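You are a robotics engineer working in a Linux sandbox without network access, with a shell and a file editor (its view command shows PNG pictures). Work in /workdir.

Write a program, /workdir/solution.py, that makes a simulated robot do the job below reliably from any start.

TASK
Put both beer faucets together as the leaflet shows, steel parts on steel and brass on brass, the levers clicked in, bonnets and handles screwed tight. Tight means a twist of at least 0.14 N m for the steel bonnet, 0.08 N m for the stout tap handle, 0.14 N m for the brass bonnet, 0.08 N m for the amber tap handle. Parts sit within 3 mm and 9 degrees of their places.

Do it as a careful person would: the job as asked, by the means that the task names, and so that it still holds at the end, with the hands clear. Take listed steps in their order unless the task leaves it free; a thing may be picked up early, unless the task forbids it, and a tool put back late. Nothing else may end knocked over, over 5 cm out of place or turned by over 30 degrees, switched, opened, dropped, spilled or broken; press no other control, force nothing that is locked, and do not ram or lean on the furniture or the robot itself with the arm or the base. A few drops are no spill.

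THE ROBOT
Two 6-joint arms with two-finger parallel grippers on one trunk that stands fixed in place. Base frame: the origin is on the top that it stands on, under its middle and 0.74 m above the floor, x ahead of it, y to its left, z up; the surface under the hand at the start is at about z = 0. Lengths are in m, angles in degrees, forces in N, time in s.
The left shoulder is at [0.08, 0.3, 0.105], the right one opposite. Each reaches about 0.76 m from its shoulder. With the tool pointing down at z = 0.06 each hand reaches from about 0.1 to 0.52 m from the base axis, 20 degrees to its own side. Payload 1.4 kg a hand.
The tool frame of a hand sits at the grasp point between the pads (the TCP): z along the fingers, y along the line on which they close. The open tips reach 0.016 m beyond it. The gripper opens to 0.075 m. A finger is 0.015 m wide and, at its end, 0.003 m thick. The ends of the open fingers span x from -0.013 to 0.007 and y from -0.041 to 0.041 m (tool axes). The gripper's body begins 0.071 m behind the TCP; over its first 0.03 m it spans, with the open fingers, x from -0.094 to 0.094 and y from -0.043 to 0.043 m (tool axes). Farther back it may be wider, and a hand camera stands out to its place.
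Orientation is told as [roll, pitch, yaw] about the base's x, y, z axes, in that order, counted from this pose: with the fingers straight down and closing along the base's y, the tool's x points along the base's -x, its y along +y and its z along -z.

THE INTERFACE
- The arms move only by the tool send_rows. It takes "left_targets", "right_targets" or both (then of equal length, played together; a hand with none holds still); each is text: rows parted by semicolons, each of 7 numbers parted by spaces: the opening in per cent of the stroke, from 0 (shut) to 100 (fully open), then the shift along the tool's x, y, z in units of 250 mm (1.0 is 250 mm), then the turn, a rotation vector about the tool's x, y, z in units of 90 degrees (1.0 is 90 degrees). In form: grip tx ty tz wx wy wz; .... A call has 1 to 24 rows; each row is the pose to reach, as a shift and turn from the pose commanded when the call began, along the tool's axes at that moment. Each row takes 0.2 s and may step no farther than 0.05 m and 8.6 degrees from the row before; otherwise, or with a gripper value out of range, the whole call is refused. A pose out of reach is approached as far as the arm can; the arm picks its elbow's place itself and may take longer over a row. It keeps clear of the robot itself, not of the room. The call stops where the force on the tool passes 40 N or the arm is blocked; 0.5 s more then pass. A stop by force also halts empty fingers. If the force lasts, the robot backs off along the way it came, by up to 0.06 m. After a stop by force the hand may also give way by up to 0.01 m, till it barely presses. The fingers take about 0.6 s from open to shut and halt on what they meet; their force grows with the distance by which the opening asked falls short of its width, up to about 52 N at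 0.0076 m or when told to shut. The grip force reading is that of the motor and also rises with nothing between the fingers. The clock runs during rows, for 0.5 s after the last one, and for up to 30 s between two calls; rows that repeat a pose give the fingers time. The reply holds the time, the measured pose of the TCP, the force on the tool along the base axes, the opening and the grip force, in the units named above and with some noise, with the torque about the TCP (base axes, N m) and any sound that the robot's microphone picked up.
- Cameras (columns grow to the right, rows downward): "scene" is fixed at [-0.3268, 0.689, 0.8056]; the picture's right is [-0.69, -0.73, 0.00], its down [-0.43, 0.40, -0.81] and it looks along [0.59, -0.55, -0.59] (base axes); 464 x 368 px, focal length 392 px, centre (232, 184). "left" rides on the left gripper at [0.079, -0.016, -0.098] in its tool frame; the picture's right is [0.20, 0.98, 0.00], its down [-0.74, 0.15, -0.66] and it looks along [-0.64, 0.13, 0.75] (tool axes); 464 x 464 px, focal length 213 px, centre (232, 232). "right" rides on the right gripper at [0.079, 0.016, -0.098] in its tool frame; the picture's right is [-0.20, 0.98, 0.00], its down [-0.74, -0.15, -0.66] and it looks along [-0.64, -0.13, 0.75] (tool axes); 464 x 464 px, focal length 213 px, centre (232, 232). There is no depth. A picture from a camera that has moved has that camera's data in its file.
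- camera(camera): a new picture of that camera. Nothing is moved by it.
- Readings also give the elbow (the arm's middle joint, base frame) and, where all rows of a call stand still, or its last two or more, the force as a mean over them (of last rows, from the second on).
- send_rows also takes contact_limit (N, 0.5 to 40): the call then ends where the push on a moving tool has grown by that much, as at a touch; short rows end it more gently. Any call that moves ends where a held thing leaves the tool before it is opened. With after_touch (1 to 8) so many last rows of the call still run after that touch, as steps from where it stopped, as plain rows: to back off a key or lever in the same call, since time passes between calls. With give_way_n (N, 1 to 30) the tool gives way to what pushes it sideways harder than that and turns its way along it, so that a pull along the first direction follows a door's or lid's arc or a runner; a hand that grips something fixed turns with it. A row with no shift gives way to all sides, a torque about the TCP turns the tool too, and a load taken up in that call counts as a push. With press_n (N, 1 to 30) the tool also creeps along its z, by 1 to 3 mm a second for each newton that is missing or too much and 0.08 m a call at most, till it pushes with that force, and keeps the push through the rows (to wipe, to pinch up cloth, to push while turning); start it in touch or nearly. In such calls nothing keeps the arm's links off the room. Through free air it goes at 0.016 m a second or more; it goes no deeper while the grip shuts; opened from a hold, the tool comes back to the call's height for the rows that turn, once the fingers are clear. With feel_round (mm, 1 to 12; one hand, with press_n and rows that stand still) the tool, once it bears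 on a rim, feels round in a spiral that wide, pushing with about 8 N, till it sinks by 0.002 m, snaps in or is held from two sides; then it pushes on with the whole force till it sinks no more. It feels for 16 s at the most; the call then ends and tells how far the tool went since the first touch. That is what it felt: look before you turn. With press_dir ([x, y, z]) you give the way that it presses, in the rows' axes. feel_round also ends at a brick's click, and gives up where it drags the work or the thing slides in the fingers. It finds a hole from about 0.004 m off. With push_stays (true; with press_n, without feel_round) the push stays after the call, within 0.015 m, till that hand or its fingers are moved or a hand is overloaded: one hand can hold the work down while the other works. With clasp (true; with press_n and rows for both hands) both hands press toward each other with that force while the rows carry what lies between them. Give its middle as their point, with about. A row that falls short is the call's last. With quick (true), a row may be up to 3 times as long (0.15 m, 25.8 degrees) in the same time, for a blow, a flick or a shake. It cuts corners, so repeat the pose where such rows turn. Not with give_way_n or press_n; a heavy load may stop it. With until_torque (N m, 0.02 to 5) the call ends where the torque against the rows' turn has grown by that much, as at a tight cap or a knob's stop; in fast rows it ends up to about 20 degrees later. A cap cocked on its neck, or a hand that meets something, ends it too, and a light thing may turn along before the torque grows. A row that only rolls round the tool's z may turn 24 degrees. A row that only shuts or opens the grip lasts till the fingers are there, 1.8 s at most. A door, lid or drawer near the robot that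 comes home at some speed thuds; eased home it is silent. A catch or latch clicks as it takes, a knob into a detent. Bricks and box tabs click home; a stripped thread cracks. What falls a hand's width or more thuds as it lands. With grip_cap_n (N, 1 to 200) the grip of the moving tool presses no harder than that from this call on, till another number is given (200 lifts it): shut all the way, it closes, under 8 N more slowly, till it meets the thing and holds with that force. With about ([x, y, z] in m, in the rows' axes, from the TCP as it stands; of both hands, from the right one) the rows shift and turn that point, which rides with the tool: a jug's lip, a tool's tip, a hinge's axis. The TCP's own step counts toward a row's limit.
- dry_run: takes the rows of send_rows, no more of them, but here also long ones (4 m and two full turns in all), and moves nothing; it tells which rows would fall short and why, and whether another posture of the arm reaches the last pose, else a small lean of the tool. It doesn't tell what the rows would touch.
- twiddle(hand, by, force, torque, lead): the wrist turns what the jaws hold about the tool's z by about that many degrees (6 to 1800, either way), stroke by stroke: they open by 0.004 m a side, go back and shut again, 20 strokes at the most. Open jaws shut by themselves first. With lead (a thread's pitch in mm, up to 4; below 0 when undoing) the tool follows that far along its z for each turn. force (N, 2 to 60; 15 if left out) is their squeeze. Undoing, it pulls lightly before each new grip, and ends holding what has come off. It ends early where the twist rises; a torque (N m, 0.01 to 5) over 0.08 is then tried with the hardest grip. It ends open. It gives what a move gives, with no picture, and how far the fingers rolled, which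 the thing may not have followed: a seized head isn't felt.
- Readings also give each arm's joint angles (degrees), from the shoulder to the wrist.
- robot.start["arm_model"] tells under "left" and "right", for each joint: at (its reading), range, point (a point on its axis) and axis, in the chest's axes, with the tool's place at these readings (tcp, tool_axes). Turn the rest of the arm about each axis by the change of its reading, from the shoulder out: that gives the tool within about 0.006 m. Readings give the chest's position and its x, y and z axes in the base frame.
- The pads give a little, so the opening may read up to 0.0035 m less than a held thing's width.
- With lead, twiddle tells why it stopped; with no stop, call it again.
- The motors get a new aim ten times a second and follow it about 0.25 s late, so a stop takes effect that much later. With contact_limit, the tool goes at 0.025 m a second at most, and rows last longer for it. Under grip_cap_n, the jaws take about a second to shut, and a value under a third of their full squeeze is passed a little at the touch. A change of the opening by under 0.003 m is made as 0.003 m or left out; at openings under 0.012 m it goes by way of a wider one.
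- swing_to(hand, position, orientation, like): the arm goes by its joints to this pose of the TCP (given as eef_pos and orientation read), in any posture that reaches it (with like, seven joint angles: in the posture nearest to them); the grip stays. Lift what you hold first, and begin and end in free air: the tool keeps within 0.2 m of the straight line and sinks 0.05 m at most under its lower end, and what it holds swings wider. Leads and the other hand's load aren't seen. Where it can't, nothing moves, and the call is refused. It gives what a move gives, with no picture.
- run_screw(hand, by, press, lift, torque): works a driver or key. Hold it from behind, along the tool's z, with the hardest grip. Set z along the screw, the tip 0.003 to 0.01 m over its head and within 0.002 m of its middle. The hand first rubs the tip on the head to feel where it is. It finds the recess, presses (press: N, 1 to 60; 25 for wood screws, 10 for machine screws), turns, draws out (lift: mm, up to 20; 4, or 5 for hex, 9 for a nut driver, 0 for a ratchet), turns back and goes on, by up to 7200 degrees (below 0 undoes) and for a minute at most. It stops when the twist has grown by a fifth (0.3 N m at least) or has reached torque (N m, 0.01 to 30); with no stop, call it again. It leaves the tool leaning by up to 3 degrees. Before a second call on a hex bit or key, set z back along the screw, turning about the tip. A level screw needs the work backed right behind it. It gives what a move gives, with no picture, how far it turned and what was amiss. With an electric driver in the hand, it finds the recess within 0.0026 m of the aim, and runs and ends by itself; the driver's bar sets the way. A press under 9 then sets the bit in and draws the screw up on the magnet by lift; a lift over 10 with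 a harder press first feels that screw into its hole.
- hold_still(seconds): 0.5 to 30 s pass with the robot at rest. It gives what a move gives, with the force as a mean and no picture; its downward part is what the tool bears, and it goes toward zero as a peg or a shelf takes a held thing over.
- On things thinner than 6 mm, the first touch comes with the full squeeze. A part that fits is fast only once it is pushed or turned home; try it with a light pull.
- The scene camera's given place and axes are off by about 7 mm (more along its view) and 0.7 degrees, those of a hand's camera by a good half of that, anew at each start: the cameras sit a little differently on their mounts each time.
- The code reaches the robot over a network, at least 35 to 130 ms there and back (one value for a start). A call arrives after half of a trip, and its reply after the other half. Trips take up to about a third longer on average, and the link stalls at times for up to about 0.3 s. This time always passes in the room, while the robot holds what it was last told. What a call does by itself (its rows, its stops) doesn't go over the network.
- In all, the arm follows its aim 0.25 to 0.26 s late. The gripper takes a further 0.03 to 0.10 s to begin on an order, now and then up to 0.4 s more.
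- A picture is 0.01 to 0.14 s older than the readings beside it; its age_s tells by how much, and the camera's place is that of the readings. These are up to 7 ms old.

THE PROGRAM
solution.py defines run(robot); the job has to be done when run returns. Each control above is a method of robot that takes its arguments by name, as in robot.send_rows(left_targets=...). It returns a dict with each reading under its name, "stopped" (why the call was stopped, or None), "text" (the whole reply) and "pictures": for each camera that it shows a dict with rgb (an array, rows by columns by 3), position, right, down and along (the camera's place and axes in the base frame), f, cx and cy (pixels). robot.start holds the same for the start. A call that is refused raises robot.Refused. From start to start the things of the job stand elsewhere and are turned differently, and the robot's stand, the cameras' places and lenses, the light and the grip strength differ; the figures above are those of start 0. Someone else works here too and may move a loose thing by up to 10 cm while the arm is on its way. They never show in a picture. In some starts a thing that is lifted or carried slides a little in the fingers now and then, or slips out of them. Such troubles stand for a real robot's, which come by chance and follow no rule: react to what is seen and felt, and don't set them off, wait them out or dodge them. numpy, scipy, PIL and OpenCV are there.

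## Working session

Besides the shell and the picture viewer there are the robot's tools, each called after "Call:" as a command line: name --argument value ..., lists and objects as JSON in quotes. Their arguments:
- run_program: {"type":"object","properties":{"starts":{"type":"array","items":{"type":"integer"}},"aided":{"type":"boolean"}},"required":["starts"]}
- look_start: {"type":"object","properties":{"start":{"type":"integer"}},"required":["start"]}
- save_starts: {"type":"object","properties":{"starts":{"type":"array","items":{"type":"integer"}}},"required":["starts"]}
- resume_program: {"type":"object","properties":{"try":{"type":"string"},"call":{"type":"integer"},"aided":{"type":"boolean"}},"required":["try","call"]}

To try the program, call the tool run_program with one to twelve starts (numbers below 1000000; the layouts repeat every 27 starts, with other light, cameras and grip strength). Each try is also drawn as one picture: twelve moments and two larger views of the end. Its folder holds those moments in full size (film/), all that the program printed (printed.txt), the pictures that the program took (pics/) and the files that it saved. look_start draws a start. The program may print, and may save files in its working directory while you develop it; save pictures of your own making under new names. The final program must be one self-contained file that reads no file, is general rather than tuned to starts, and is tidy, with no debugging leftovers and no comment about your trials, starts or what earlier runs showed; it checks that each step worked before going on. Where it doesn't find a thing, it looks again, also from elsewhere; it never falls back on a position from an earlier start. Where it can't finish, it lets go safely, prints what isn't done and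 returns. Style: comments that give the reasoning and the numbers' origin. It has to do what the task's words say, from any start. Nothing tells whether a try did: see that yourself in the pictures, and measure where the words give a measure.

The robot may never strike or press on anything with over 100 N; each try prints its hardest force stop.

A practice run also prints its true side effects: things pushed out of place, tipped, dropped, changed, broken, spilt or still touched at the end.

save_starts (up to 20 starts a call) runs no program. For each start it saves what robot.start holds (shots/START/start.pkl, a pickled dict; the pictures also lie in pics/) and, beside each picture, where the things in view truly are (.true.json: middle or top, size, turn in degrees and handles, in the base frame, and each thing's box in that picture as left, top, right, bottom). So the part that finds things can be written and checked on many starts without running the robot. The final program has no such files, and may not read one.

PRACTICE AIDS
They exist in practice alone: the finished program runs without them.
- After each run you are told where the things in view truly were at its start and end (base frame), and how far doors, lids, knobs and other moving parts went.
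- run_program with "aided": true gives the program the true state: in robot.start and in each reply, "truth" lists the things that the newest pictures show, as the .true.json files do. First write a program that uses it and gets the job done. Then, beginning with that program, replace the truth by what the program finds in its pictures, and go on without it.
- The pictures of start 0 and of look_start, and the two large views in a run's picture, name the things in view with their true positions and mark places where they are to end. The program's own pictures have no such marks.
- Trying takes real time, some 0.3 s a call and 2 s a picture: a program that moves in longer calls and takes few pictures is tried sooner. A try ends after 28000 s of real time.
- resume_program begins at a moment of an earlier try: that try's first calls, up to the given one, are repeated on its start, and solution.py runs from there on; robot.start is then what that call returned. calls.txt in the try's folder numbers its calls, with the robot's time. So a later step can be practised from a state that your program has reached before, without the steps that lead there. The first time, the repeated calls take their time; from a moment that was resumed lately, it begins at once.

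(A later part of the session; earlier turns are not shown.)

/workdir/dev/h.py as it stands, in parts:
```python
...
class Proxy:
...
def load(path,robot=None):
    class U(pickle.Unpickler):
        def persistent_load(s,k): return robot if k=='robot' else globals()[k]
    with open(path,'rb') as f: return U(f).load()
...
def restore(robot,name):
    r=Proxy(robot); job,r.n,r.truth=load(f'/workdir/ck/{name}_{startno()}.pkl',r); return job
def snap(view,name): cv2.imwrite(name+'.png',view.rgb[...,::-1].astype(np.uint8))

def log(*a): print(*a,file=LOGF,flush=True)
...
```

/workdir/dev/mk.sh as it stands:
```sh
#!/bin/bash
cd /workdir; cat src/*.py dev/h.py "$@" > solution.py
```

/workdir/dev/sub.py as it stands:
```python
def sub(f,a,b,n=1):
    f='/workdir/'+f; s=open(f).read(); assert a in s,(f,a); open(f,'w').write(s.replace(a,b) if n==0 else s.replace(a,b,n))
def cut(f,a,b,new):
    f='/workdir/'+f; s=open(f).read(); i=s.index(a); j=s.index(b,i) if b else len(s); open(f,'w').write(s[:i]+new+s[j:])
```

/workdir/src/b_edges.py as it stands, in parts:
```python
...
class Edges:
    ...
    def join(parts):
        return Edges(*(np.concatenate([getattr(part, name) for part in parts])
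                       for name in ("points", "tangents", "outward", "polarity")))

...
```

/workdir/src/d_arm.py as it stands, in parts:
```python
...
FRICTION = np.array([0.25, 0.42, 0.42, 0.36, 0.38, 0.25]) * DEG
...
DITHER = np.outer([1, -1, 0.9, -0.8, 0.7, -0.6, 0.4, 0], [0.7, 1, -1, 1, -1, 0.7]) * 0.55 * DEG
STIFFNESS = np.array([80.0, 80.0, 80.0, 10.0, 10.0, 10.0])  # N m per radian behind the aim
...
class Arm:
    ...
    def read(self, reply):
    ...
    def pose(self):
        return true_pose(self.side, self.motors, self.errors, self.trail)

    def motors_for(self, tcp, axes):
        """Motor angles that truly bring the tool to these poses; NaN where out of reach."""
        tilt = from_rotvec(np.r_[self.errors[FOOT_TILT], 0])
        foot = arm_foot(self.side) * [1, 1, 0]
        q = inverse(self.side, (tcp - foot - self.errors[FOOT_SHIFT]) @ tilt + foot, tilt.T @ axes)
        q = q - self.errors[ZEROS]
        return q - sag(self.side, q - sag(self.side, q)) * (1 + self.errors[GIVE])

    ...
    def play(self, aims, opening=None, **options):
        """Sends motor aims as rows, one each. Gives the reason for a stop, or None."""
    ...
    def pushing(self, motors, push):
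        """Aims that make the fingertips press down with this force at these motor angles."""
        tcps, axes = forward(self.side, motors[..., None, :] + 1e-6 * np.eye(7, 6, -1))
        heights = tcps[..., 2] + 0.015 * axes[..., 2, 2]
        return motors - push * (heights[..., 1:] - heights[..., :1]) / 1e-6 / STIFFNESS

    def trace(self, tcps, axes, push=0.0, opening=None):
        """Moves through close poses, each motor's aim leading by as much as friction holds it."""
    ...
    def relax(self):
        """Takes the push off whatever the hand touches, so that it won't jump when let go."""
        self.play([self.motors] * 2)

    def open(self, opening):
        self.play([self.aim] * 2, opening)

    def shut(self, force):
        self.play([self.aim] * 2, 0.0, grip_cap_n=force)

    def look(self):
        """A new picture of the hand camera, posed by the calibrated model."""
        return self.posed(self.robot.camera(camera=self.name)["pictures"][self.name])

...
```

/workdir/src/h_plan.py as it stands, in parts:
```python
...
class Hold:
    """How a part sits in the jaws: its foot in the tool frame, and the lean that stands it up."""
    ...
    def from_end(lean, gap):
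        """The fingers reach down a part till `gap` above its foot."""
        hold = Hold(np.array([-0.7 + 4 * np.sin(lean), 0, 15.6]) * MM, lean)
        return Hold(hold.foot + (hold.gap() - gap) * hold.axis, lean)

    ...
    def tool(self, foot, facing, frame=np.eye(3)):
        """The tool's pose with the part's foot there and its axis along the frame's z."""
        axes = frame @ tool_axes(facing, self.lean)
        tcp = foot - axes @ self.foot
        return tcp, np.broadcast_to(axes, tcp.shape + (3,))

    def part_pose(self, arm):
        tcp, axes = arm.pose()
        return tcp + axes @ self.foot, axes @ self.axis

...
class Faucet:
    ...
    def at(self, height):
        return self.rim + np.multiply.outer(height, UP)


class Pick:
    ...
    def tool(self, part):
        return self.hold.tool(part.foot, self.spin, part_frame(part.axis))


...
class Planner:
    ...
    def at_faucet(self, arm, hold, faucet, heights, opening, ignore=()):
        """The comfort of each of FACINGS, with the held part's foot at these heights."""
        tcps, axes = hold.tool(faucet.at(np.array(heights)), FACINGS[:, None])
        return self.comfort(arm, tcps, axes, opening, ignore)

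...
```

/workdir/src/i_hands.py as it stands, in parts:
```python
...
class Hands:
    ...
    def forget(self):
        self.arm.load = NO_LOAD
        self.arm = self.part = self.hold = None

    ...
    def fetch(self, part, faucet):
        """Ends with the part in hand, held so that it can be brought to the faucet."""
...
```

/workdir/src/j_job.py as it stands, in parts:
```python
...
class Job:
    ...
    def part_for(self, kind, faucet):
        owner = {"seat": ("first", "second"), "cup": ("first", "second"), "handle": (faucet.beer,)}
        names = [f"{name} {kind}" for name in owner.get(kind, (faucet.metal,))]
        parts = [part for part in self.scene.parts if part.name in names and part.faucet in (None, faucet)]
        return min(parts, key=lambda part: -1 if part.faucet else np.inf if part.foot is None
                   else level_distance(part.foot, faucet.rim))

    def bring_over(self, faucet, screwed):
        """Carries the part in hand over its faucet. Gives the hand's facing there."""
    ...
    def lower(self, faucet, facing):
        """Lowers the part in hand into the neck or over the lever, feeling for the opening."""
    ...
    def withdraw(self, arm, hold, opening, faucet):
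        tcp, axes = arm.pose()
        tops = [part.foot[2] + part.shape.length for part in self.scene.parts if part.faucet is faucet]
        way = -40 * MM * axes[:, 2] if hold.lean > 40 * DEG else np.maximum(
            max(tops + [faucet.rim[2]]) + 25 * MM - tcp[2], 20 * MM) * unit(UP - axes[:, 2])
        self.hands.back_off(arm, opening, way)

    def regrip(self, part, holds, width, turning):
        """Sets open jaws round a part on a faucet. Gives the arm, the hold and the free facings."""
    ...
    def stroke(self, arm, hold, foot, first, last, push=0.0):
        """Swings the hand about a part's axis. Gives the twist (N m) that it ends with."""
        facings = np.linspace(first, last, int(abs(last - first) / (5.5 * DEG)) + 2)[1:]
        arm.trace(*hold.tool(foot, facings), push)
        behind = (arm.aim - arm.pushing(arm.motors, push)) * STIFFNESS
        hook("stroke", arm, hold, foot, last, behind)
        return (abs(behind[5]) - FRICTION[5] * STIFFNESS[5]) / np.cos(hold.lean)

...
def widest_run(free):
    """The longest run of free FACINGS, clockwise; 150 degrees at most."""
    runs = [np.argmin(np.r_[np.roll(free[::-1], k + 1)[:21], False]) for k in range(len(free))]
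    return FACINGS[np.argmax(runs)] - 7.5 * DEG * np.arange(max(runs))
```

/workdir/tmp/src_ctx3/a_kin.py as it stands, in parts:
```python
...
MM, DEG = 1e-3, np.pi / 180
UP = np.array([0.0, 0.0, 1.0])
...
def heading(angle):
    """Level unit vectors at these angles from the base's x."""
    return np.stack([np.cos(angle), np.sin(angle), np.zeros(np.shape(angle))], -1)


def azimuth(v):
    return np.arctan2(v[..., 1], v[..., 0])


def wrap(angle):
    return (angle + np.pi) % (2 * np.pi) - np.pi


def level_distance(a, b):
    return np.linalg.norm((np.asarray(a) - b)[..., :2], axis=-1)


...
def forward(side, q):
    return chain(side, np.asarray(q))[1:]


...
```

View /workdir/runs/037_start0/film.png

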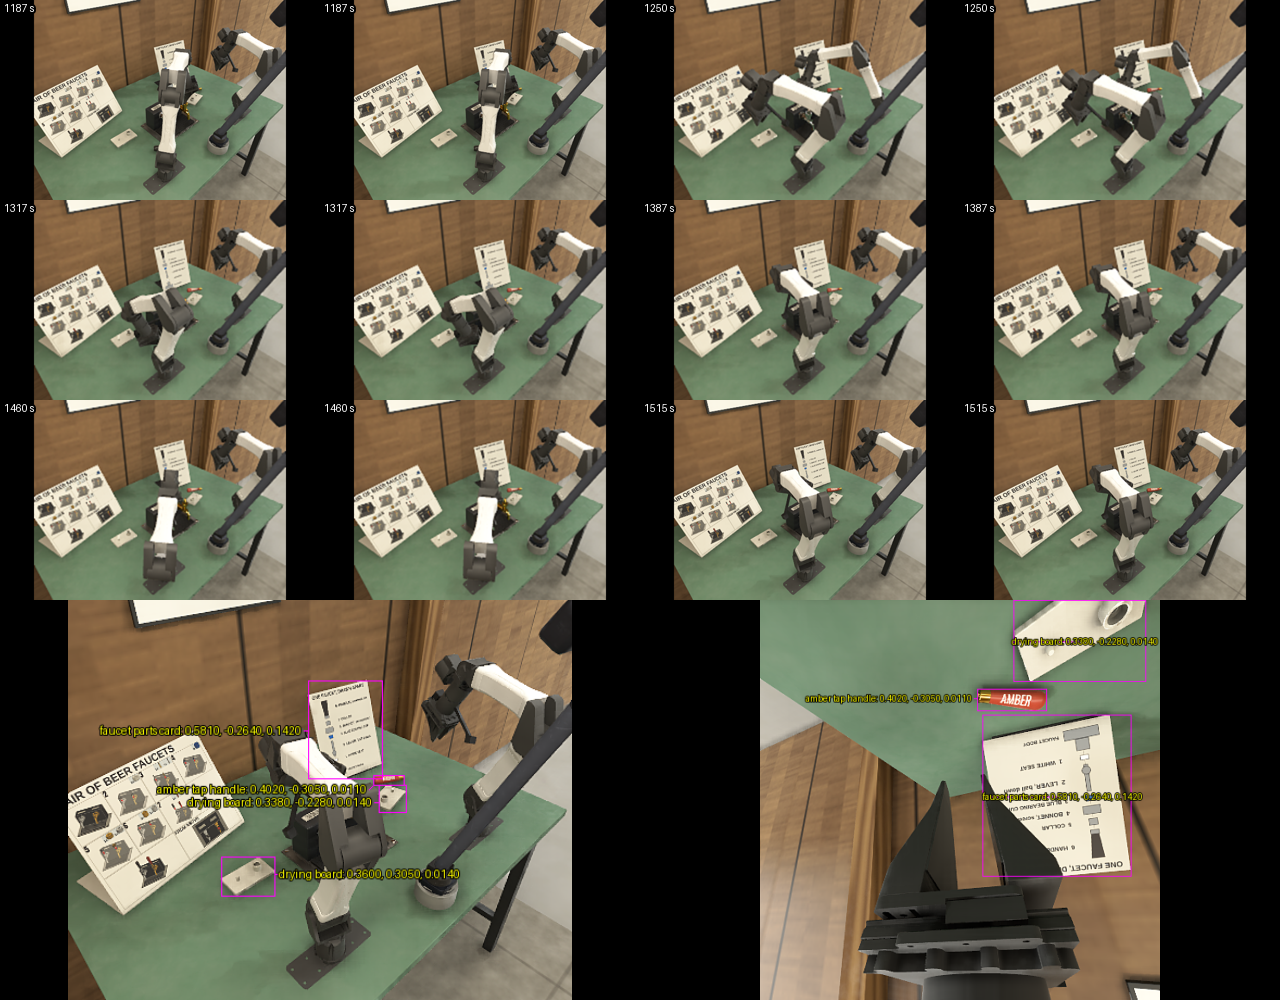

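```bash
cd /workdir && cat > dev/x2.py <<'EOT'
def tru(job,arm,tag):
    v=arm.look(); r=job.scene.robot; snap(v,f'{r.n:04d}_{tag}')
    log('   TRUE',tag,[(t['name'][6:12],t['foot_top_z'],t['yaw'],t['tilt']) for t in r.seen if level_distance(t['centre'],job.faucets[0].rim)<0.02])
def sweep(job,arm,hold,foot,F,push):
    tz=[]
    for a,b in zip(F[::2],F[2::2]):
        facings=np.linspace(a,b,4)[1:]; arm.trace(*hold.tool(foot,facings),push)
        J=forward(arm.side,arm.motors+1e-6*np.eye(7,6,-1)); 
        d=arm.motors_for(*hold.tool(foot,np.array([b,b-0.01]))); dq=(d[1]-d[0])/0.01
        behind=(arm.aim-arm.pushing(arm.motors,push))*STIFFNESS
        tz.append((behind-np.sign(dq)*FRICTION*STIFFNESS)@dq)
    log('   work',np.array(tz),'mean %.3f'%np.mean(tz),''.join(arm.heard[-7:]))
def run(robot):
    job=restore(robot,'handle'); h=job.hands; arm,hold,part=h.arm,h.hold,h.part; f=job.faucets[0]; facing=job.facing
    foot=f.at(27*MM)
    F=np.arange(7.5,-98,-7.5)*DEG
    arm.play(arm.pushing(arm.motors_for(*hold.tool(foot,facing)),3)+DITHER)
    job.stroke(arm,hold,foot,facing,F[-1],2)
    opening=h.width+12*MM
    arm.play([arm.motors_for(*hold.tool(foot,F[-1]))]*2,opening); tru(job,arm,'c')
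    h.forget()
    for k in range(20):
        job.stroke(arm,hold,foot,F[-1],F[0]); arm.shut(20)
        sweep(job,arm,hold,foot,F,0.5)
        arm.play([arm.motors_for(*hold.tool(foot,F[-1]))]*2,opening); tru(job,arm,str(k))
EOT
dev/mk.sh dev/x2.py
```

```text
(no output)
```

Call:
resume_program --try "036_start0" --call 785 --aided true

```text
start 0: the program ran to its end; ended at 1684 s after 224 calls; force stops 0; side effects: none; picture: runs/038_start0/film.png
truly, at the start (base frame, m): bearing cup middle [0.45, 0.145, 0.006], turned -171.0 degrees; lever seat middle [0.326, -0.376, 0.005], turned -149.0 degrees; steel lever middle [0.339, -0.099, 0.009], turned -74.0 degrees; steel bonnet middle [0.179, -0.209, 0.009], turned 149.0 degrees; stout tap handle middle [0.168, 0.202, 0.012], turned -19.0 degrees; brass lever middle [0.295, 0.218, 0.007], turned -65.0 degrees; brass bonnet middle [0.394, 0.18, 0.009], turned -73.0 degrees; amber tap handle middle [0.402, -0.305, 0.011], turned -30.0 degrees; drying board middle [0.36, 0.305, 0.014], turned -90.0 degrees; drying board middle [0.338, -0.228, 0.014], turned -76.0 degrees; faucet parts card middle [0.581, -0.264, 0.142], turned -99.0 degrees; leaflet middle [0.597, 0.41, 0.133], turned -77.0 degrees
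truly, at the end (base frame, m): steel collar middle [0.236, 0.11, 0.147], turned -10.0 degrees; steel bonnet middle [0.235, 0.11, 0.132], turned 166.0 degrees; stout tap handle middle [0.236, 0.112, 0.206], turned -25.0 degrees; amber tap handle middle [0.402, -0.305, 0.011], turned -30.0 degrees; drying board middle [0.338, -0.228, 0.014], turned -76.0 degrees; drying board middle [0.36, 0.305, 0.014], turned -90.0 degrees; faucet parts card middle [0.581, -0.264, 0.142], turned -99.0 degrees
```

```bash
cd /workdir && cut -c1-230 runs/038_start0/log.txt
```

```text
   TRUE c [('collar', [0.14, 0.154], 1.0, 0), ('lever', [0.105, 0.167], -112.0, 1), ('bonnet', [0.123, 0.14], 166.0, 0), ('tap ha', [0.158, 0.263], -108.0, 1)]
   work [ 0.1  -0.66  0.12  0.   -0.57  0.63  0.6 ] mean 0.033 
   TRUE 0 [('collar', [0.14, 0.154], 1.0, 0), ('lever', [0.105, 0.167], -113.0, 1), ('bonnet', [0.123, 0.14], 166.0, 0), ('tap ha', [0.158, 0.262], 148.0, 1)]
   work [-0.06 -0.55 -0.26 -0.44 -0.3  -0.06 -0.92] mean -0.370 
   TRUE 1 [('collar', [0.14, 0.154], 1.0, 0), ('lever', [0.105, 0.167], -114.0, 1), ('bonnet', [0.123, 0.14], 166.0, 0), ('tap ha', [0.157, 0.262], 44.0, 1)]
   work [-0.25 -0.47 -0.15 -0.81 -0.25  0.35  0.04] mean -0.220 
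   TRUE 2 [('collar', [0.14, 0.154], 1.0, 0), ('lever', [0.105, 0.167], -115.0, 1), ('bonnet', [0.123, 0.14], 166.0, 0), ('tap ha', [0.157, 0.261], -62.0, 1)]
   work [ 0.64  0.35  0.11  0.35  0.49  0.51 -0.31] mean 0.306 
   TRUE 3 [('collar', [0.14, 0.154], 1.0, 0), ('lever', [0.105, 0.167], -117.0, 1), ('bonnet', [0.123, 0.14], 166.0, 0), ('tap ha', [0.156, 0.261], -167.0, 1)]
   work [-0.18  0.69 -0.2  -0.52 -0.04  0.14 -1.29] mean -0.199 
   TRUE 4 [('collar', [0.14, 0.154], 1.0, 0), ('lever', [0.105, 0.167], -118.0, 0), ('bonnet', [0.123, 0.14], 166.0, 0), ('tap ha', [0.156, 0.26], 89.0, 0)]
   work [-0.42 -0.05 -0.76 -1.23  0.38 -0.38 -0.67] mean -0.446 
   TRUE 5 [('collar', [0.14, 0.154], 1.0, 0), ('bonnet', [0.123, 0.14], 166.0, 0), ('tap ha', [0.155, 0.26], -16.0, 1)]
   work [ 0.43  0.18  0.53 -0.21 -0.23 -0.09 -1.2 ] mean -0.085 
   TRUE 6 [('collar', [0.14, 0.154], 1.0, 0), ('bonnet', [0.123, 0.14], 166.0, 0), ('tap ha', [0.155, 0.259], -121.0, 1)]
   work [ 0.14  0.21 -0.24 -0.55 -0.5  -0.3  -0.19] mean -0.202 
   TRUE 7 [('collar', [0.14, 0.154], 1.0, 0), ('bonnet', [0.123, 0.14], 166.0, 0), ('tap ha', [0.155, 0.259], 135.0, 1)]
   work [ 0.73 -0.45 -0.2  -0.76  0.31 -0.92 -1.43] mean -0.390 
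   TRUE 8 [('collar', [0.14, 0.154], 1.0, 0), ('bonnet', [0.123, 0.14], 166.0, 0), ('tap ha', [0.154, 0.258], 31.0, 0)]
   work [ 0.21 -0.23  0.29 -0.76 -0.9   0.18 -1.63] mean -0.406 
   TRUE 9 [('collar', [0.14, 0.154], -28.0, 0), ('bonnet', [0.123, 0.14], 166.0, 0), ('tap ha', [0.154, 0.258], -74.0, 1)]
   work [ 0.73 -0.09  0.02 -0.34 -0.76 -0.57  0.71] mean -0.043 
   TRUE 10 [('collar', [0.14, 0.154], -37.0, 0), ('bonnet', [0.123, 0.14], 166.0, 0), ('tap ha', [0.154, 0.258], -176.0, 0)]
   work [-0.1   0.02 -0.63  0.27 -0.83 -0.47 -0.33] mean -0.297 
   TRUE 11 [('collar', [0.14, 0.154], -98.0, 0), ('bonnet', [0.123, 0.14], 166.0, 0), ('tap ha', [0.154, 0.258], 80.0, 1)]
   work [-0.12  0.16 -0.71 -0.58 -0.64 -0.2  -0.74] mean -0.405 
   TRUE 12 [('collar', [0.14, 0.154], -117.0, 0), ('bonnet', [0.123, 0.14], 166.0, 0), ('tap ha', [0.154, 0.258], -24.0, 1)]
   work [-0.22 -0.25 -0.81 -1.14 -0.51 -0.62 -0.87] mean -0.630 
   TRUE 13 [('collar', [0.14, 0.154], -172.0, 0), ('bonnet', [0.123, 0.14], 166.0, 0), ('tap ha', [0.154, 0.259], -129.0, 1)]
   work [ 0.31 -0.17 -0.3  -0.35 -0.61 -0.88 -0.08] mean -0.297 
   TRUE 14 [('collar', [0.14, 0.154], 149.0, 0), ('bonnet', [0.123, 0.14], 166.0, 0), ('tap ha', [0.154, 0.258], 127.0, 1)]
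   work [ 0.23 -0.32 -0.49 -1.04  0.04 -0.96  0.03] mean -0.359 
   TRUE 15 [('collar', [0.14, 0.154], 123.0, 0), ('bonnet', [0.123, 0.14], 166.0, 0), ('tap ha', [0.154, 0.258], 23.0, 1)]
   work [-0.16 -0.44 -0.87 -0.62 -0.51 -0.03 -0.74] mean -0.481 
   TRUE 16 [('collar', [0.14, 0.154], 79.0, 0), ('bonnet', [0.123, 0.14], 166.0, 0), ('tap ha', [0.154, 0.258], -76.0, 1)]
   work [ 0.3  -0.86 -0.59  0.23 -0.63 -0.68 -0.46] mean -0.387 
   TRUE 17 [('collar', [0.14, 0.154], 59.0, 0), ('bonnet', [0.123, 0.14], 166.0, 0), ('tap ha', [0.154, 0.258], -176.0, 1)]
   work [ 0.84 -0.46 -0.16 -0.46 -0.42 -0.3  -0.49] mean -0.207 
   TRUE 18 [('collar', [0.14, 0.154], 24.0, 0), ('bonnet', [0.123, 0.14], 166.0, 0), ('tap ha', [0.154, 0.259], 80.0, 1)]
   work [-0.1  -0.28 -0.38 -1.12 -0.92 -1.85 -0.73] mean -0.772 
   TRUE 19 [('collar', [0.14, 0.154], -10.0, 0), ('bonnet', [0.123, 0.14], 166.0, 0), ('tap ha', [0.154, 0.259], -25.0, 1)]
```

```bash
cd /workdir && cat > dev/x2.py <<'EOT'
def tru(job,arm,tag):
    v=arm.look(); r=job.scene.robot; snap(v,f'{r.n:04d}_{tag}')
    L=[t for t in r.seen if level_distance(t['centre'],job.faucets[0].rim)<0.02 and 'bonnet' not in t['name']]
    s=''
    for t in L:
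        s+=f" {t['name'][6:12]} z{t['foot_top_z']} d{wrap((t['yaw']-YAW.get(t['name'],t['yaw']))*DEG)/DEG:.0f}"; YAW[t['name']]=t['yaw']
    log(tag,s,''.join(arm.heard[-4:]))
YAW={}
def ladder(job,forces,height):
    h=job.hands; arm,hold,part=h.arm,h.hold,h.part; f=job.faucets[0]; facing=job.facing
    foot=f.at(height)
    F=widest_run(job.planner.at_faucet(arm,hold,f,[24*MM,34*MM],h.width+10*MM,[part.name])>0.12); log(F/DEG)
    arm.play(arm.pushing(arm.motors_for(*hold.tool(foot,facing)),3)+DITHER)
    job.stroke(arm,hold,foot,facing,F[-1],2)
    opening=h.width+12*MM
    arm.play([arm.motors_for(*hold.tool(foot,F[-1]))]*2,opening); tru(job,arm,'c')
    h.forget()
    for k,force in enumerate(forces):
        job.stroke(arm,hold,foot,F[-1],F[0]); arm.shut(force); g=arm.reply[arm.name+'_grip_force'],round(arm.width/MM,1)
        job.stroke(arm,hold,foot,F[0],F[-1],0.5)
        arm.play([arm.motors_for(*hold.tool(foot,F[-1]))]*2,opening); tru(job,arm,f'{k}_F{force}'); log('      ',g)
def run(robot):
    job=restore(robot,'handle'); ladder(job,[1,2,4,20,20,20,20,20,20,20,20,20,1,2,4,6,8,11,15,30,50],27*MM)
EOT
dev/mk.sh dev/x2.py; ls runs/035_start0/*.pkl | grep ck; grep CK runs/035_start0/log.txt
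```

```text
runs/035_start0/ck0.pkl
runs/035_start0/ck1.pkl
runs/035_start0/ck2.pkl
runs/035_start0/ck3.pkl
runs/035_start0/ck4.pkl
runs/035_start0/ck5.pkl
runs/035_start0/ck6.pkl
runs/035_start0/ck7.pkl
runs/035_start0/ck8.pkl
CK 0 187 []
CK 1 220
CK 2 249
CK 3 300
CK 4 377
CK 5 409
CK 6 445
CK 7 568
CK 8 685
```

Call:
resume_program --try "036_start0" --call 785 --aided true

```text
start 0: the program crashed; ended at 1515 s after 67 calls; force stops 0; side effects: faucet handle0 is still touched; picture: runs/039_start0/film.png
truly, at the start (base frame, m): bearing cup middle [0.45, 0.145, 0.006], turned -171.0 degrees; lever seat middle [0.326, -0.376, 0.005], turned -149.0 degrees; steel lever middle [0.339, -0.099, 0.009], turned -74.0 degrees; steel bonnet middle [0.179, -0.209, 0.009], turned 149.0 degrees; stout tap handle middle [0.168, 0.202, 0.012], turned -19.0 degrees; brass lever middle [0.295, 0.218, 0.007], turned -65.0 degrees; brass bonnet middle [0.394, 0.18, 0.009], turned -73.0 degrees; amber tap handle middle [0.402, -0.305, 0.011], turned -30.0 degrees; drying board middle [0.36, 0.305, 0.014], turned -90.0 degrees; drying board middle [0.338, -0.228, 0.014], turned -76.0 degrees; faucet parts card middle [0.581, -0.264, 0.142], turned -99.0 degrees; leaflet middle [0.597, 0.41, 0.133], turned -77.0 degrees
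truly, at the end (base frame, m): steel collar middle [0.236, 0.11, 0.147], turned -77.0 degrees; brass collar middle [0.235, -0.011, 0.147], turned 71.0 degrees; steel bonnet middle [0.235, 0.11, 0.132], turned 166.0 degrees; stout tap handle middle [0.235, 0.11, 0.206], turned 78.0 degrees; brass bonnet middle [0.235, -0.01, 0.132], turned -110.0 degrees; amber tap handle middle [0.402, -0.305, 0.011], turned -30.0 degrees; drying board middle [0.338, -0.228, 0.014], turned -76.0 degrees; drying board middle [0.36, 0.305, 0.014], turned -90.0 degrees; faucet parts card middle [0.581, -0.264, 0.142], turned -99.0 degrees
Traceback (most recent call last):
  File "solution.py", line 2375, in run
    job=restore(robot,'handle'); ladder(job,[1,2,4,20,20,20,20,20,20,20,20,20,1,2,4,6,8,11,15,30,50],27*MM)
                                 ~~~~~~^^^^^^^^^^^^^^^^^^^^^^^^^^^^^^^^^^^^^^^^^^^^^^^^^^^^^^^^^^^^^^^^^^^^
  File "solution.py", line 2372, in ladder
    job.stroke(arm,hold,foot,F[0],F[-1],0.5)
    ~~~~~~~~~~^^^^^^^^^^^^^^^^^^^^^^^^^^^^^^
  File "solution.py", line 2237, in stroke
    arm.trace(*hold.tool(foot, facings), push)
    ~~~~~~~~~^^^^^^^^^^^^^^^^^^^^^^^^^^^^^^^^^
  File "solution.py", line 798, in trace
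    raise Trouble(f"the {self.name} hand was stopped: {stop}")
<run_path>.Trouble: the left hand was stopped: stopped in row 10 (left hand): the held thing left the tool; the commanded pose is now the measured one
```

```bash
cd /workdir && cat $(ls -d runs/* | tail -1)/log.txt | paste - - | cut -c1-200
```

```text
[  7.5   0.   -7.5 -15.  -22.5 -30.  -37.5 -45.  -52.5 -60.  -67.5 -75.  -82.5 -90.  -97.5]	c  collar z[0.14, 0.154] d0 lever z[0.105, 0.167] d0 tap ha z[0.158, 0.263] d0 
0_F1  collar z[0.14, 0.154] d0 lever z[0.105, 0.167] d0 tap ha z[0.158, 0.262] d-99 	       (4.5, 24.7)
1_F2  collar z[0.14, 0.154] d0 lever z[0.105, 0.166] d-1 tap ha z[0.157, 0.261] d-104 	       (5.7, 23.8)
2_F4  collar z[0.14, 0.154] d0 lever z[0.105, 0.167] d-1 tap ha z[0.157, 0.261] d-105 	       (8.3, 25.4)
3_F20  collar z[0.14, 0.154] d0 lever z[0.105, 0.167] d-1 tap ha z[0.156, 0.261] d-105 	       (19.2, 24.5)
4_F20  collar z[0.14, 0.154] d0 lever z[0.105, 0.167] d-1 tap ha z[0.156, 0.26] d-103 	       (18.2, 24.5)
5_F20  collar z[0.14, 0.154] d0 tap ha z[0.155, 0.26] d-105 	       (18.7, 25.0)
6_F20  collar z[0.14, 0.154] d0 tap ha z[0.155, 0.26] d-104 	       (17.4, 24.5)
7_F20  collar z[0.14, 0.154] d0 tap ha z[0.155, 0.259] d-105 	       (18.7, 24.8)
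8_F20  collar z[0.14, 0.154] d0 tap ha z[0.154, 0.258] d-104 	       (17.5, 24.1)
9_F20  collar z[0.14, 0.154] d-41 tap ha z[0.154, 0.258] d-106 	       (17.6, 24.5)
10_F20  collar z[0.14, 0.154] d-22 tap ha z[0.154, 0.258] d-104 	       (18.5, 24.5)
11_F20  collar z[0.14, 0.154] d-14 tap ha z[0.154, 0.258] d-103 	       (19.5, 25.4)
```

```bash
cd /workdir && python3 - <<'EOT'
import sys; sys.path.insert(0,'dev')
from sub import *
sub('dev/x2.py',"        job.stroke(arm,hold,foot,F[0],F[-1],0.5)\n        arm.play","        try: job.stroke(arm,hold,foot,F[0],F[-1],0.5)\n        except Trouble as e: g+=(str(e)[27:75],); arm.open(opening); job.stroke(arm,hold,foot,azimuth(arm.pose()[1][:,2]),F[-1])\n        arm.play")
sub('dev/x2.py',"[1,2,4,20,20,20,20,20,20,20,20,20,1,2,4,6,8,11,15,30,50]","[20]*11+[2,3,4,6,8,10,12,15,18,30,50,10,6,3]")
EOT
dev/mk.sh dev/x2.py
```

```text
(no output)
```

Call:
resume_program --try "036_start0" --call 785 --aided true

```text
start 0: the program ran to its end; ended at 1667 s after 131 calls; force stops 0; side effects: none; picture: runs/040_start0/film.png
truly, at the start (base frame, m): bearing cup middle [0.45, 0.145, 0.006], turned -171.0 degrees; lever seat middle [0.326, -0.376, 0.005], turned -149.0 degrees; steel lever middle [0.339, -0.099, 0.009], turned -74.0 degrees; steel bonnet middle [0.179, -0.209, 0.009], turned 149.0 degrees; stout tap handle middle [0.168, 0.202, 0.012], turned -19.0 degrees; brass lever middle [0.295, 0.218, 0.007], turned -65.0 degrees; brass bonnet middle [0.394, 0.18, 0.009], turned -73.0 degrees; amber tap handle middle [0.402, -0.305, 0.011], turned -30.0 degrees; drying board middle [0.36, 0.305, 0.014], turned -90.0 degrees; drying board middle [0.338, -0.228, 0.014], turned -76.0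 degrees; faucet parts card middle [0.581, -0.264, 0.142], turned -99.0 degrees; leaflet middle [0.597, 0.41, 0.133], turned -77.0 degrees
truly, at the end (base frame, m): steel collar middle [0.235, 0.109, 0.147], turned -95.0 degrees; steel bonnet middle [0.235, 0.11, 0.132], turned 166.0 degrees; stout tap handle middle [0.235, 0.107, 0.206], turned 48.0 degrees; amber tap handle middle [0.402, -0.305, 0.011], turned -30.0 degrees; drying board middle [0.338, -0.228, 0.014], turned -76.0 degrees; drying board middle [0.36, 0.305, 0.014], turned -90.0 degrees; faucet parts card middle [0.581, -0.264, 0.142], turned -99.0 degrees
```

```bash
cd /workdir && cat $(ls -d runs/* | tail -1)/log.txt | paste - - | cut -c1-200 | tail -17
```

```text
8_F20  collar z[0.14, 0.154] d0 tap ha z[0.154, 0.258] d-104 	       (17.5, 24.1)
9_F20  collar z[0.14, 0.154] d-29 tap ha z[0.154, 0.258] d-105 	       (17.6, 23.9)
10_F20  collar z[0.14, 0.154] d-7 tap ha z[0.154, 0.258] d-103 	       (17.9, 24.8)
11_F2  collar z[0.14, 0.154] d-1 tap ha z[0.154, 0.258] d-2 	       (2.4, 26.3, 'stopped in row 5 (left hand): the held thing lef')
12_F3  collar z[0.14, 0.154] d-65 tap ha z[0.154, 0.258] d-103 	       (6.9, 25.9)
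13_F4  collar z[0.14, 0.154] d-26 tap ha z[0.154, 0.258] d-101 	       (6.8, 25.2)
14_F6  collar z[0.14, 0.154] d-33 tap ha z[0.154, 0.258] d-104 	       (8.9, 24.1)
15_F8  collar z[0.14, 0.154] d-55 tap ha z[0.154, 0.259] d-73 	       (7.6, 25.6)
16_F10  collar z[0.14, 0.154] d-8 tap ha z[0.154, 0.258] d-105 	       (13.5, 24.3)
17_F12  collar z[0.14, 0.154] d-40 tap ha z[0.154, 0.258] d-90 	       (7.5, 25.7)
18_F15  collar z[0.14, 0.154] d-26 tap ha z[0.154, 0.258] d-100 	       (12.7, 24.3)
19_F18  collar z[0.14, 0.154] d-35 tap ha z[0.154, 0.258] d-104 	       (15.2, 25.2)
20_F30  collar z[0.14, 0.154] d-27 tap ha z[0.154, 0.258] d-105 	       (30.7, 24.5)
21_F50  collar z[0.14, 0.154] d-1 tap ha z[0.154, 0.258] d-104 	       (51.7, 24.5)
22_F10  collar z[0.14, 0.154] d-38 tap ha z[0.154, 0.258] d-105 	       (10.7, 25.6)
23_F6  collar z[0.14, 0.154] d-52 tap ha z[0.154, 0.258] d-103 	       (8.7, 25.0)
24_F3  collar z[0.14, 0.154] d-13 tap ha z[0.154, 0.259] d-17 	       (4.3, 25.0)
```

```bash
cd /workdir && cat >> dev/x2.py <<'EOT'
def lever_test(job):
    part=job.part_for('lever',job.faucets[0])
    arm,hold,F=job.regrip(part,[Hold.from_end(22*DEG,44*MM)],9*MM,True); foot=part.foot; log(F/DEG); F=F[3:-3]
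    def go(a,b,step,push=0):
        out=[]
        for u,v in zip(np.linspace(a,b,5),np.linspace(a,b,5)[1:]):
            n=int(abs(v-u)/DEG/step)+2; fs=np.linspace(u,v,n)[1:]
            arm.trace(*hold.tool(foot,fs),push); out.append(((arm.aim-arm.pushing(arm.motors,push))*STIFFNESS)[5])
        return np.round(out,3).tolist()
    job.stroke(arm,hold,foot,(F[0]+F[-1])/2,F[0]); tru(job,arm,'l0')
    log('open',go(F[0],F[-1],5),go(F[-1],F[0],5))
    for force,step,push in[(50,5,0),(50,1.5,0),(50,5,8),(25,5,0),(15,5,0)]:
        arm.shut(force); log('shut',force,step,push,go(F[0],F[-1],step,push)); tru(job,arm,'cw'); log('   back',go(F[-1],F[0],step,push)); tru(job,arm,'ccw'); arm.relax(); arm.open(20*MM)
    job.withdraw(arm,hold,20*MM,job.faucets[0])
def run(robot):
    r=Proxy(robot); job,r.n,r.truth=load('/workdir/runs/035_start0/ck8.pkl',r)
    lever_test(job)
    f=job.faucets[0]; part=job.part_for('handle',f); job.hands.fetch(part,f); job.facing=job.bring_over(f,True); job.lower(f,job.facing)
    ladder(job,[20]*15,27*MM)
EOT
dev/mk.sh dev/x2.py
```

```text
(no output)
```

Call:
resume_program --try "035_start0" --call 685 --aided true

```text
start 0: the program ran to its end; ended at 1554 s after 189 calls; force stops 0; side effects: none; picture: runs/041_start0/film.png
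truly, at the start (base frame, m): bearing cup middle [0.45, 0.145, 0.006], turned -171.0 degrees; lever seat middle [0.326, -0.376, 0.005], turned -149.0 degrees; steel lever middle [0.339, -0.099, 0.009], turned -74.0 degrees; steel bonnet middle [0.179, -0.209, 0.009], turned 149.0 degrees; stout tap handle middle [0.168, 0.202, 0.012], turned -19.0 degrees; brass lever middle [0.295, 0.218, 0.007], turned -65.0 degrees; brass bonnet middle [0.394, 0.18, 0.009], turned -73.0 degrees; amber tap handle middle [0.402, -0.305, 0.011], turned -30.0 degrees; drying board middle [0.36, 0.305, 0.014], turned -90.0 degrees; drying board middle [0.338, -0.228, 0.014], turned -76.0 degrees; faucet parts card middle [0.581, -0.264, 0.142], turned -99.0 degrees; leaflet middle [0.597, 0.41, 0.133], turned -77.0 degrees
truly, at the end (base frame, m): steel lever middle [0.235, 0.11, 0.136], turned 38.0 degrees; steel bonnet middle [0.235, 0.11, 0.132], turned 166.0 degrees; stout tap handle middle [0.236, 0.11, 0.206], turned 125.0 degrees; amber tap handle middle [0.402, -0.305, 0.011], turned -30.0 degrees; drying board middle [0.338, -0.228, 0.014], turned -76.0 degrees; drying board middle [0.36, 0.305, 0.014], turned -90.0 degrees; faucet parts card middle [0.581, -0.264, 0.142], turned -99.0 degrees
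```

```bash
cd /workdir && grep -v '^  *(' $(ls -d runs/* | tail -1)/log.txt | cut -c1-200
```

```text
[  22.5   15.     7.5    0.    -7.5  -15.   -22.5  -30.   -37.5  -45.   -52.5  -60.   -67.5  -75.   -82.5  -90.   -97.5 -105.  -112.5]
l0  lever z[0.105, 0.167] d0 
open [-0.034, -0.045, -0.067, -0.025] [0.079, 0.049, 0.016, 0.054]
shut 50 5 0 [-0.145, -0.046, -0.139, -0.134]
cw  lever z[0.105, 0.167] d-89 
   back [0.084, 0.094, 0.093, 0.126]
ccw  lever z[0.105, 0.167] d89 
shut 50 1.5 0 [-0.171, -0.107, -0.09, -0.162]
cw  lever z[0.105, 0.167] d-88 
   back [0.238, 0.158, 0.084, 0.09]
ccw  lever z[0.105, 0.167] d89 
shut 50 5 8 [-0.12, -0.103, -0.117, -0.088]
cw  lever z[0.105, 0.167] d-87 
   back [0.157, 0.121, 0.199, 0.205]
ccw  lever z[0.105, 0.167] d88 
shut 25 5 0 [-0.102, -0.093, -0.067, -0.052]
cw  lever z[0.105, 0.167] d-89 
   back [0.149, 0.14, 0.164, 0.18]
ccw  lever z[0.105, 0.167] d89 
shut 15 5 0 [-0.131, -0.117, -0.097, -0.117]
cw  lever z[0.105, 0.167] d-81 
   back [0.094, 0.096, 0.102, 0.123]
ccw  lever z[0.105, 0.167] d81 
stout handle left lean 64 merit 0.97 
felt 0.1 seen 1.7
hold [-2.04 -0.    4.18] -4.3 [0.4]
sink [0. 0.] [ 1.36 -1.05 34.74]
shake [-3.19  2.09 26.78]
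[  7.5   0.   -7.5 -15.  -22.5 -30.  -37.5 -45.  -52.5 -60.  -67.5 -75.  -82.5 -90.  -97.5]
c  lever z[0.105, 0.167] d1 tap ha z[0.158, 0.263] d0 
0_F20  lever z[0.105, 0.167] d-1 tap ha z[0.158, 0.262] d-104 
1_F20  lever z[0.105, 0.167] d-1 tap ha z[0.157, 0.262] d-105 
2_F20  lever z[0.105, 0.167] d-1 tap ha z[0.157, 0.261] d-105 
3_F20  lever z[0.105, 0.167] d-1 tap ha z[0.156, 0.261] d-105 
4_F20  lever z[0.105, 0.167] d-1 tap ha z[0.156, 0.26] d-104 
5_F20  lever z[0.105, 0.167] d-1 tap ha z[0.155, 0.26] d-104 
6_F20  lever z[0.105, 0.167] d-1 tap ha z[0.155, 0.26] d-105 
7_F20  lever z[0.105, 0.167] d0 tap ha z[0.155, 0.259] d-105 
8_F20  lever z[0.105, 0.167] d-1 tap ha z[0.154, 0.258] d-105 
9_F20  lever z[0.105, 0.167] d-45 tap ha z[0.154, 0.258] d-104 
10_F20  lever z[0.105, 0.167] d-103 tap ha z[0.154, 0.258] d-103 
11_F20  lever z[0.105, 0.167] d-104 tap ha z[0.154, 0.258] d-104 
12_F20  lever z[0.105, 0.167] d-105 tap ha z[0.154, 0.258] d-105 
13_F20  lever z[0.105, 0.167] d-104 tap ha z[0.154, 0.258] d-105 
14_F20  lever z[0.105, 0.167] d-105 tap ha z[0.154, 0.258] d-104 
```

```bash
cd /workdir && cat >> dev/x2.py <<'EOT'
def lever_test(job):
    part=job.part_for('lever',job.faucets[0])
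    arm,hold,F=job.regrip(part,[Hold.from_end(15*DEG,44*MM),Hold.from_end(22*DEG,44*MM)],9*MM,True); foot=part.foot; log(hold.lean/DEG,F/DEG); F=F[3:-3]
    def go(a,b,limit,push=0,step=4):
        arm.play(arm.motors_for(*hold.tool(foot,a))+DITHER*0.5)
        fs=np.linspace(a,b,int(abs(b-a)/DEG/step)+2)[1:]; path=arm.motors_for(*hold.tool(foot,fs))
        lead = FRICTION * np.clip(np.diff(np.r_[[arm.motors], path], axis=0) / (0.04 * DEG), -1, 1)
        stop=arm.play(arm.pushing(path,push)+lead,until_torque=limit)
        if stop:
            if not SEEN: SEEN.append(1); log(stop)
            now=azimuth(arm.pose()[1][:,0]); job.stroke(arm,hold,foot,a+wrap(now-azimuth(hold.tool(foot,a)[1][:,0])),b)
        return re.search(r'row (\d+)',stop).group(1) if stop else '-'
    job.stroke(arm,hold,foot,(F[0]+F[-1])/2,F[0])
    for name,force,push in[('open',0,0),('shut',50,0),('push',50,12)]:
        if force: arm.shut(force)
        log(name,[(lim,go(F[0],F[-1],lim,push),go(F[-1],F[0],lim,push)) for lim in((0.03,0.05,0.07) if not force else (0.06,0.08,0.1,0.12,0.14,0.17,0.2))])
        tru(job,arm,name)
    arm.relax(); job.withdraw(arm,hold,20*MM,job.faucets[0])
SEEN=[]
def run(robot):
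    r=Proxy(robot); job,r.n,r.truth=load('/workdir/runs/035_start0/ck8.pkl',r)
    lever_test(job)
EOT
dev/mk.sh dev/x2.py
```

```text
(no output)
```

Call:
resume_program --try "035_start0" --call 685 --aided true

```text
start 0: the program ran to its end; ended at 1525 s after 93 calls; force stops 0; side effects: none; picture: runs/042_start0/film.png
truly, at the start (base frame, m): bearing cup middle [0.45, 0.145, 0.006], turned -171.0 degrees; lever seat middle [0.326, -0.376, 0.005], turned -149.0 degrees; steel lever middle [0.339, -0.099, 0.009], turned -74.0 degrees; steel bonnet middle [0.179, -0.209, 0.009], turned 149.0 degrees; stout tap handle middle [0.168, 0.202, 0.012], turned -19.0 degrees; brass lever middle [0.295, 0.218, 0.007], turned -65.0 degrees; brass bonnet middle [0.394, 0.18, 0.009], turned -73.0 degrees; amber tap handle middle [0.402, -0.305, 0.011], turned -30.0 degrees; drying board middle [0.36, 0.305, 0.014], turned -90.0 degrees; drying board middle [0.338, -0.228, 0.014], turned -76.0 degrees; faucet parts card middle [0.581, -0.264, 0.142], turned -99.0 degrees; leaflet middle [0.597, 0.41, 0.133], turned -77.0 degrees
truly, at the end (base frame, m): steel lever middle [0.235, 0.11, 0.136], turned -106.0 degrees; steel bonnet middle [0.235, 0.11, 0.132], turned 166.0 degrees; stout tap handle middle [0.168, 0.202, 0.012], turned -19.0 degrees; brass lever middle [0.235, -0.01, 0.136], turned 150.0 degrees; brass bonnet middle [0.235, -0.01, 0.132], turned -110.0 degrees; amber tap handle middle [0.402, -0.305, 0.011], turned -30.0 degrees; drying board middle [0.338, -0.228, 0.014], turned -76.0 degrees; drying board middle [0.36, 0.305, 0.014], turned -90.0 degrees; faucet parts card middle [0.581, -0.264, 0.142], turned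 -99.0 degrees
```

```bash
cd /workdir && grep -v '^  *(' $(ls -d runs/* | tail -1)/log.txt | cut -c1-300
```

```text
14.999999999999998 [  22.5   15.     7.5    0.    -7.5  -15.   -22.5  -30.   -37.5  -45.   -52.5  -60.   -67.5  -75.   -82.5  -90.   -97.5 -105.  -112.5]
open [(0.03, '-', '-'), (0.05, '-', '-'), (0.07, '-', '-')]
open  lever z[0.105, 0.167] d0 
shut [(0.06, '-', '-'), (0.08, '-', '-'), (0.1, '-', '-'), (0.12, '-', '-'), (0.14, '-', '-'), (0.17, '-', '-'), (0.2, '-', '-')]
shut  lever z[0.106, 0.167] d2 
stopped in row 4 (left hand): the torque grew by the amount asked; the commanded pose is now the measured one
push [(0.06, '4', '3'), (0.08, '14', '4'), (0.1, '14', '14'), (0.12, '14', '14'), (0.14, '15', '14'), (0.17, '-', '-'), (0.2, '-', '-')]
push  lever z[0.105, 0.166] d3 
```

```bash
cd /workdir && cat >> dev/x2.py <<'EOT'
def lever_test(job):
    part=job.part_for('lever',job.faucets[0]); r=job.scene.robot
    arm,hold,F=job.regrip(part,[Hold.from_end(15*DEG,44*MM),Hold.from_end(22*DEG,44*MM)],9*MM,True); foot=part.foot; F=F[3:-3]
    def go(u,v,step):
        fs=np.linspace(u,v,int(abs(v-u)/DEG/step)+2)[1:]; arm.trace(*hold.tool(foot,fs)); s=np.sign(v-u); t0=arm.reply['time']
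        out=[]
        def note(): out.append((arm.reply['time']-t0,s*(arm.aim-arm.motors)[5]*10,-s*arm.reply[arm.name+'_torque'][2]))
        note()
        for d in (0.5,0.5,3): arm.read(r.hold_still(seconds=d)); note()
        return out
    job.stroke(arm,hold,foot,(F[0]+F[-1])/2,F[0]); A=np.linspace(F[0],F[-1],6)
    for name,force,step in[('open',0,6),('shut',50,6),('slow',50,1)]:
        if force: arm.shut(force)
        R=np.array([go(u,v,step) for B in (A,A[::-1])*2 for u,v in zip(B,B[1:])])
        log(name,np.round(R.mean(0).T,3).tolist(),'sd',np.round(R[:,0].std(0),3).tolist())
    arm.relax(); job.withdraw(arm,hold,20*MM,job.faucets[0])
EOT
dev/mk.sh dev/x2.py
```

```text
(no output)
```

Call:
resume_program --try "035_start0" --call 685 --aided false

```text
start 0: the program ran to its end; ended at 1696 s after 251 calls; force stops 0; side effects: none; picture: runs/043_start0/film.png
truly, at the start (base frame, m): bearing cup middle [0.45, 0.145, 0.006], turned -171.0 degrees; lever seat middle [0.326, -0.376, 0.005], turned -149.0 degrees; steel lever middle [0.339, -0.099, 0.009], turned -74.0 degrees; steel bonnet middle [0.179, -0.209, 0.009], turned 149.0 degrees; stout tap handle middle [0.168, 0.202, 0.012], turned -19.0 degrees; brass lever middle [0.295, 0.218, 0.007], turned -65.0 degrees; brass bonnet middle [0.394, 0.18, 0.009], turned -73.0 degrees; amber tap handle middle [0.402, -0.305, 0.011], turned -30.0 degrees; drying board middle [0.36, 0.305, 0.014], turned -90.0 degrees; drying board middle [0.338, -0.228, 0.014], turned -76.0 degrees; faucet parts card middle [0.581, -0.264, 0.142], turned -99.0 degrees; leaflet middle [0.597, 0.41, 0.133], turned -77.0 degrees
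truly, at the end (base frame, m): steel lever middle [0.235, 0.11, 0.136], turned -109.0 degrees; steel bonnet middle [0.235, 0.11, 0.132], turned 166.0 degrees; stout tap handle middle [0.168, 0.202, 0.012], turned -19.0 degrees; brass lever middle [0.235, -0.01, 0.136], turned 150.0 degrees; brass bonnet middle [0.235, -0.01, 0.132], turned -110.0 degrees; amber tap handle middle [0.402, -0.305, 0.011], turned -30.0 degrees; drying board middle [0.338, -0.228, 0.014], turned -76.0 degrees; drying board middle [0.36, 0.305, 0.014], turned -90.0 degrees; faucet parts card middle [0.581, -0.264, 0.142], turned -99.0 degrees
```

```bash
cd /workdir && grep -v '^  *(' $(ls -d runs/* | tail -1)/log.txt | cut -c1-300
```

```text
open [[0.0, 1.13, 2.26, 5.88], [0.071, 0.071, 0.071, 0.07], [0.051, 0.038, 0.027, 0.026]] sd [0.0, 0.02, 0.029]
shut [[0.0, 1.14, 2.27, 5.885], [0.111, 0.11, 0.109, 0.105], [0.095, 0.081, 0.076, 0.068]] sd [0.0, 0.04, 0.039]
slow [[0.0, 1.125, 2.25, 5.88], [0.133, 0.131, 0.129, 0.123], [0.095, 0.073, 0.073, 0.073]] sd [0.0, 0.051, 0.038]
```

```bash
cd /workdir && cat >> dev/x2.py <<'EOT'
def wrench(arm,motors,force):
    tcps,axes=forward(arm.side,motors[...,None,:]+1e-6*np.eye(7,6,-1)); p=tcps+0.012*axes[...,2]
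    return motors+((p[...,1:,:]-p[...,:1,:])*force[...,None,:]).sum(-1)/1e-6/STIFFNESS
def lever_test(job):
    part=job.part_for('lever',job.faucets[0]); r=job.scene.robot
    arm,hold,F=job.regrip(part,[Hold.from_end(15*DEG,44*MM),Hold.from_end(22*DEG,44*MM)],9*MM,True); foot=part.foot; F=F[4:-4]
    def aims(fs,push,side):
        path=arm.motors_for(*hold.tool(foot,fs)); return path,wrench(arm,path,side*heading(fs)-push*UP)
    def go(u,v,push,side):
        fs=np.linspace(u,v,8)[1:]; path,aim=aims(fs,push,side)
        arm.play(aim+FRICTION*np.sign(path[-1]-path[0])); s=np.sign(v-u)
        return s*(aim[-1]+FRICTION*np.sign(path[-1]-path[0])-arm.motors)[5]*10,-s*arm.reply[arm.name+'_torque'][2]
    job.stroke(arm,hold,foot,(F[0]+F[-1])/2,F[0]); A=np.linspace(F[0],F[-1],7); last=np.zeros(2)
    for name,push,side in[('open',0,0),('shut',0,0),('shut',10,0),('shut',20,0),('shut',0,0),('shut',0,6),('shut',0,12),('shut',0,0),('shut',-6,0),('shut',0,0)]:
        if name=='shut' and arm.opening>0: arm.shut(52)
        arm.play([aims(np.array([F[0]]),*w)[1][0] for w in np.linspace(last,[push,side],12)]); last=np.array([push,side])
        R=np.array([go(u,v,push,side) for B in (A,A[::-1])*2 for u,v in zip(B,B[1:])])
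        arm.look(); t=[t for t in r.seen if t['name']=='steel lever'][0]
        log(name,push,side,np.round(R.mean(0),3).tolist(),'sd',np.round(R.std(0),3).tolist(),t['centre'],t['tilt'],t['yaw'],((hold.part_pose(arm)[0]-foot)/MM),''.join(arm.heard[-26:]))
    arm.relax(); job.withdraw(arm,hold,20*MM,job.faucets[0])
EOT
dev/mk.sh dev/x2.py
```

```text
(no output)
```

Call:
resume_program --try "035_start0" --call 685 --aided true

```text
start 0: the program ran to its end; ended at 1727 s after 271 calls; force stops 0; side effects: none; picture: runs/044_start0/film.png
truly, at the start (base frame, m): bearing cup middle [0.45, 0.145, 0.006], turned -171.0 degrees; lever seat middle [0.326, -0.376, 0.005], turned -149.0 degrees; steel lever middle [0.339, -0.099, 0.009], turned -74.0 degrees; steel bonnet middle [0.179, -0.209, 0.009], turned 149.0 degrees; stout tap handle middle [0.168, 0.202, 0.012], turned -19.0 degrees; brass lever middle [0.295, 0.218, 0.007], turned -65.0 degrees; brass bonnet middle [0.394, 0.18, 0.009], turned -73.0 degrees; amber tap handle middle [0.402, -0.305, 0.011], turned -30.0 degrees; drying board middle [0.36, 0.305, 0.014], turned -90.0 degrees; drying board middle [0.338, -0.228, 0.014], turned -76.0 degrees; faucet parts card middle [0.581, -0.264, 0.142], turned -99.0 degrees; leaflet middle [0.597, 0.41, 0.133], turned -77.0 degrees
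truly, at the end (base frame, m): steel lever middle [0.235, 0.11, 0.136], turned -111.0 degrees; steel bonnet middle [0.235, 0.11, 0.132], turned 166.0 degrees; stout tap handle middle [0.168, 0.202, 0.012], turned -19.0 degrees; brass lever middle [0.235, -0.01, 0.136], turned 150.0 degrees; brass bonnet middle [0.235, -0.01, 0.132], turned -110.0 degrees; amber tap handle middle [0.402, -0.305, 0.011], turned -30.0 degrees; drying board middle [0.338, -0.228, 0.014], turned -76.0 degrees; drying board middle [0.36, 0.305, 0.014], turned -90.0 degrees; faucet parts card middle [0.581, -0.264, 0.142], turned -99.0 degrees
```

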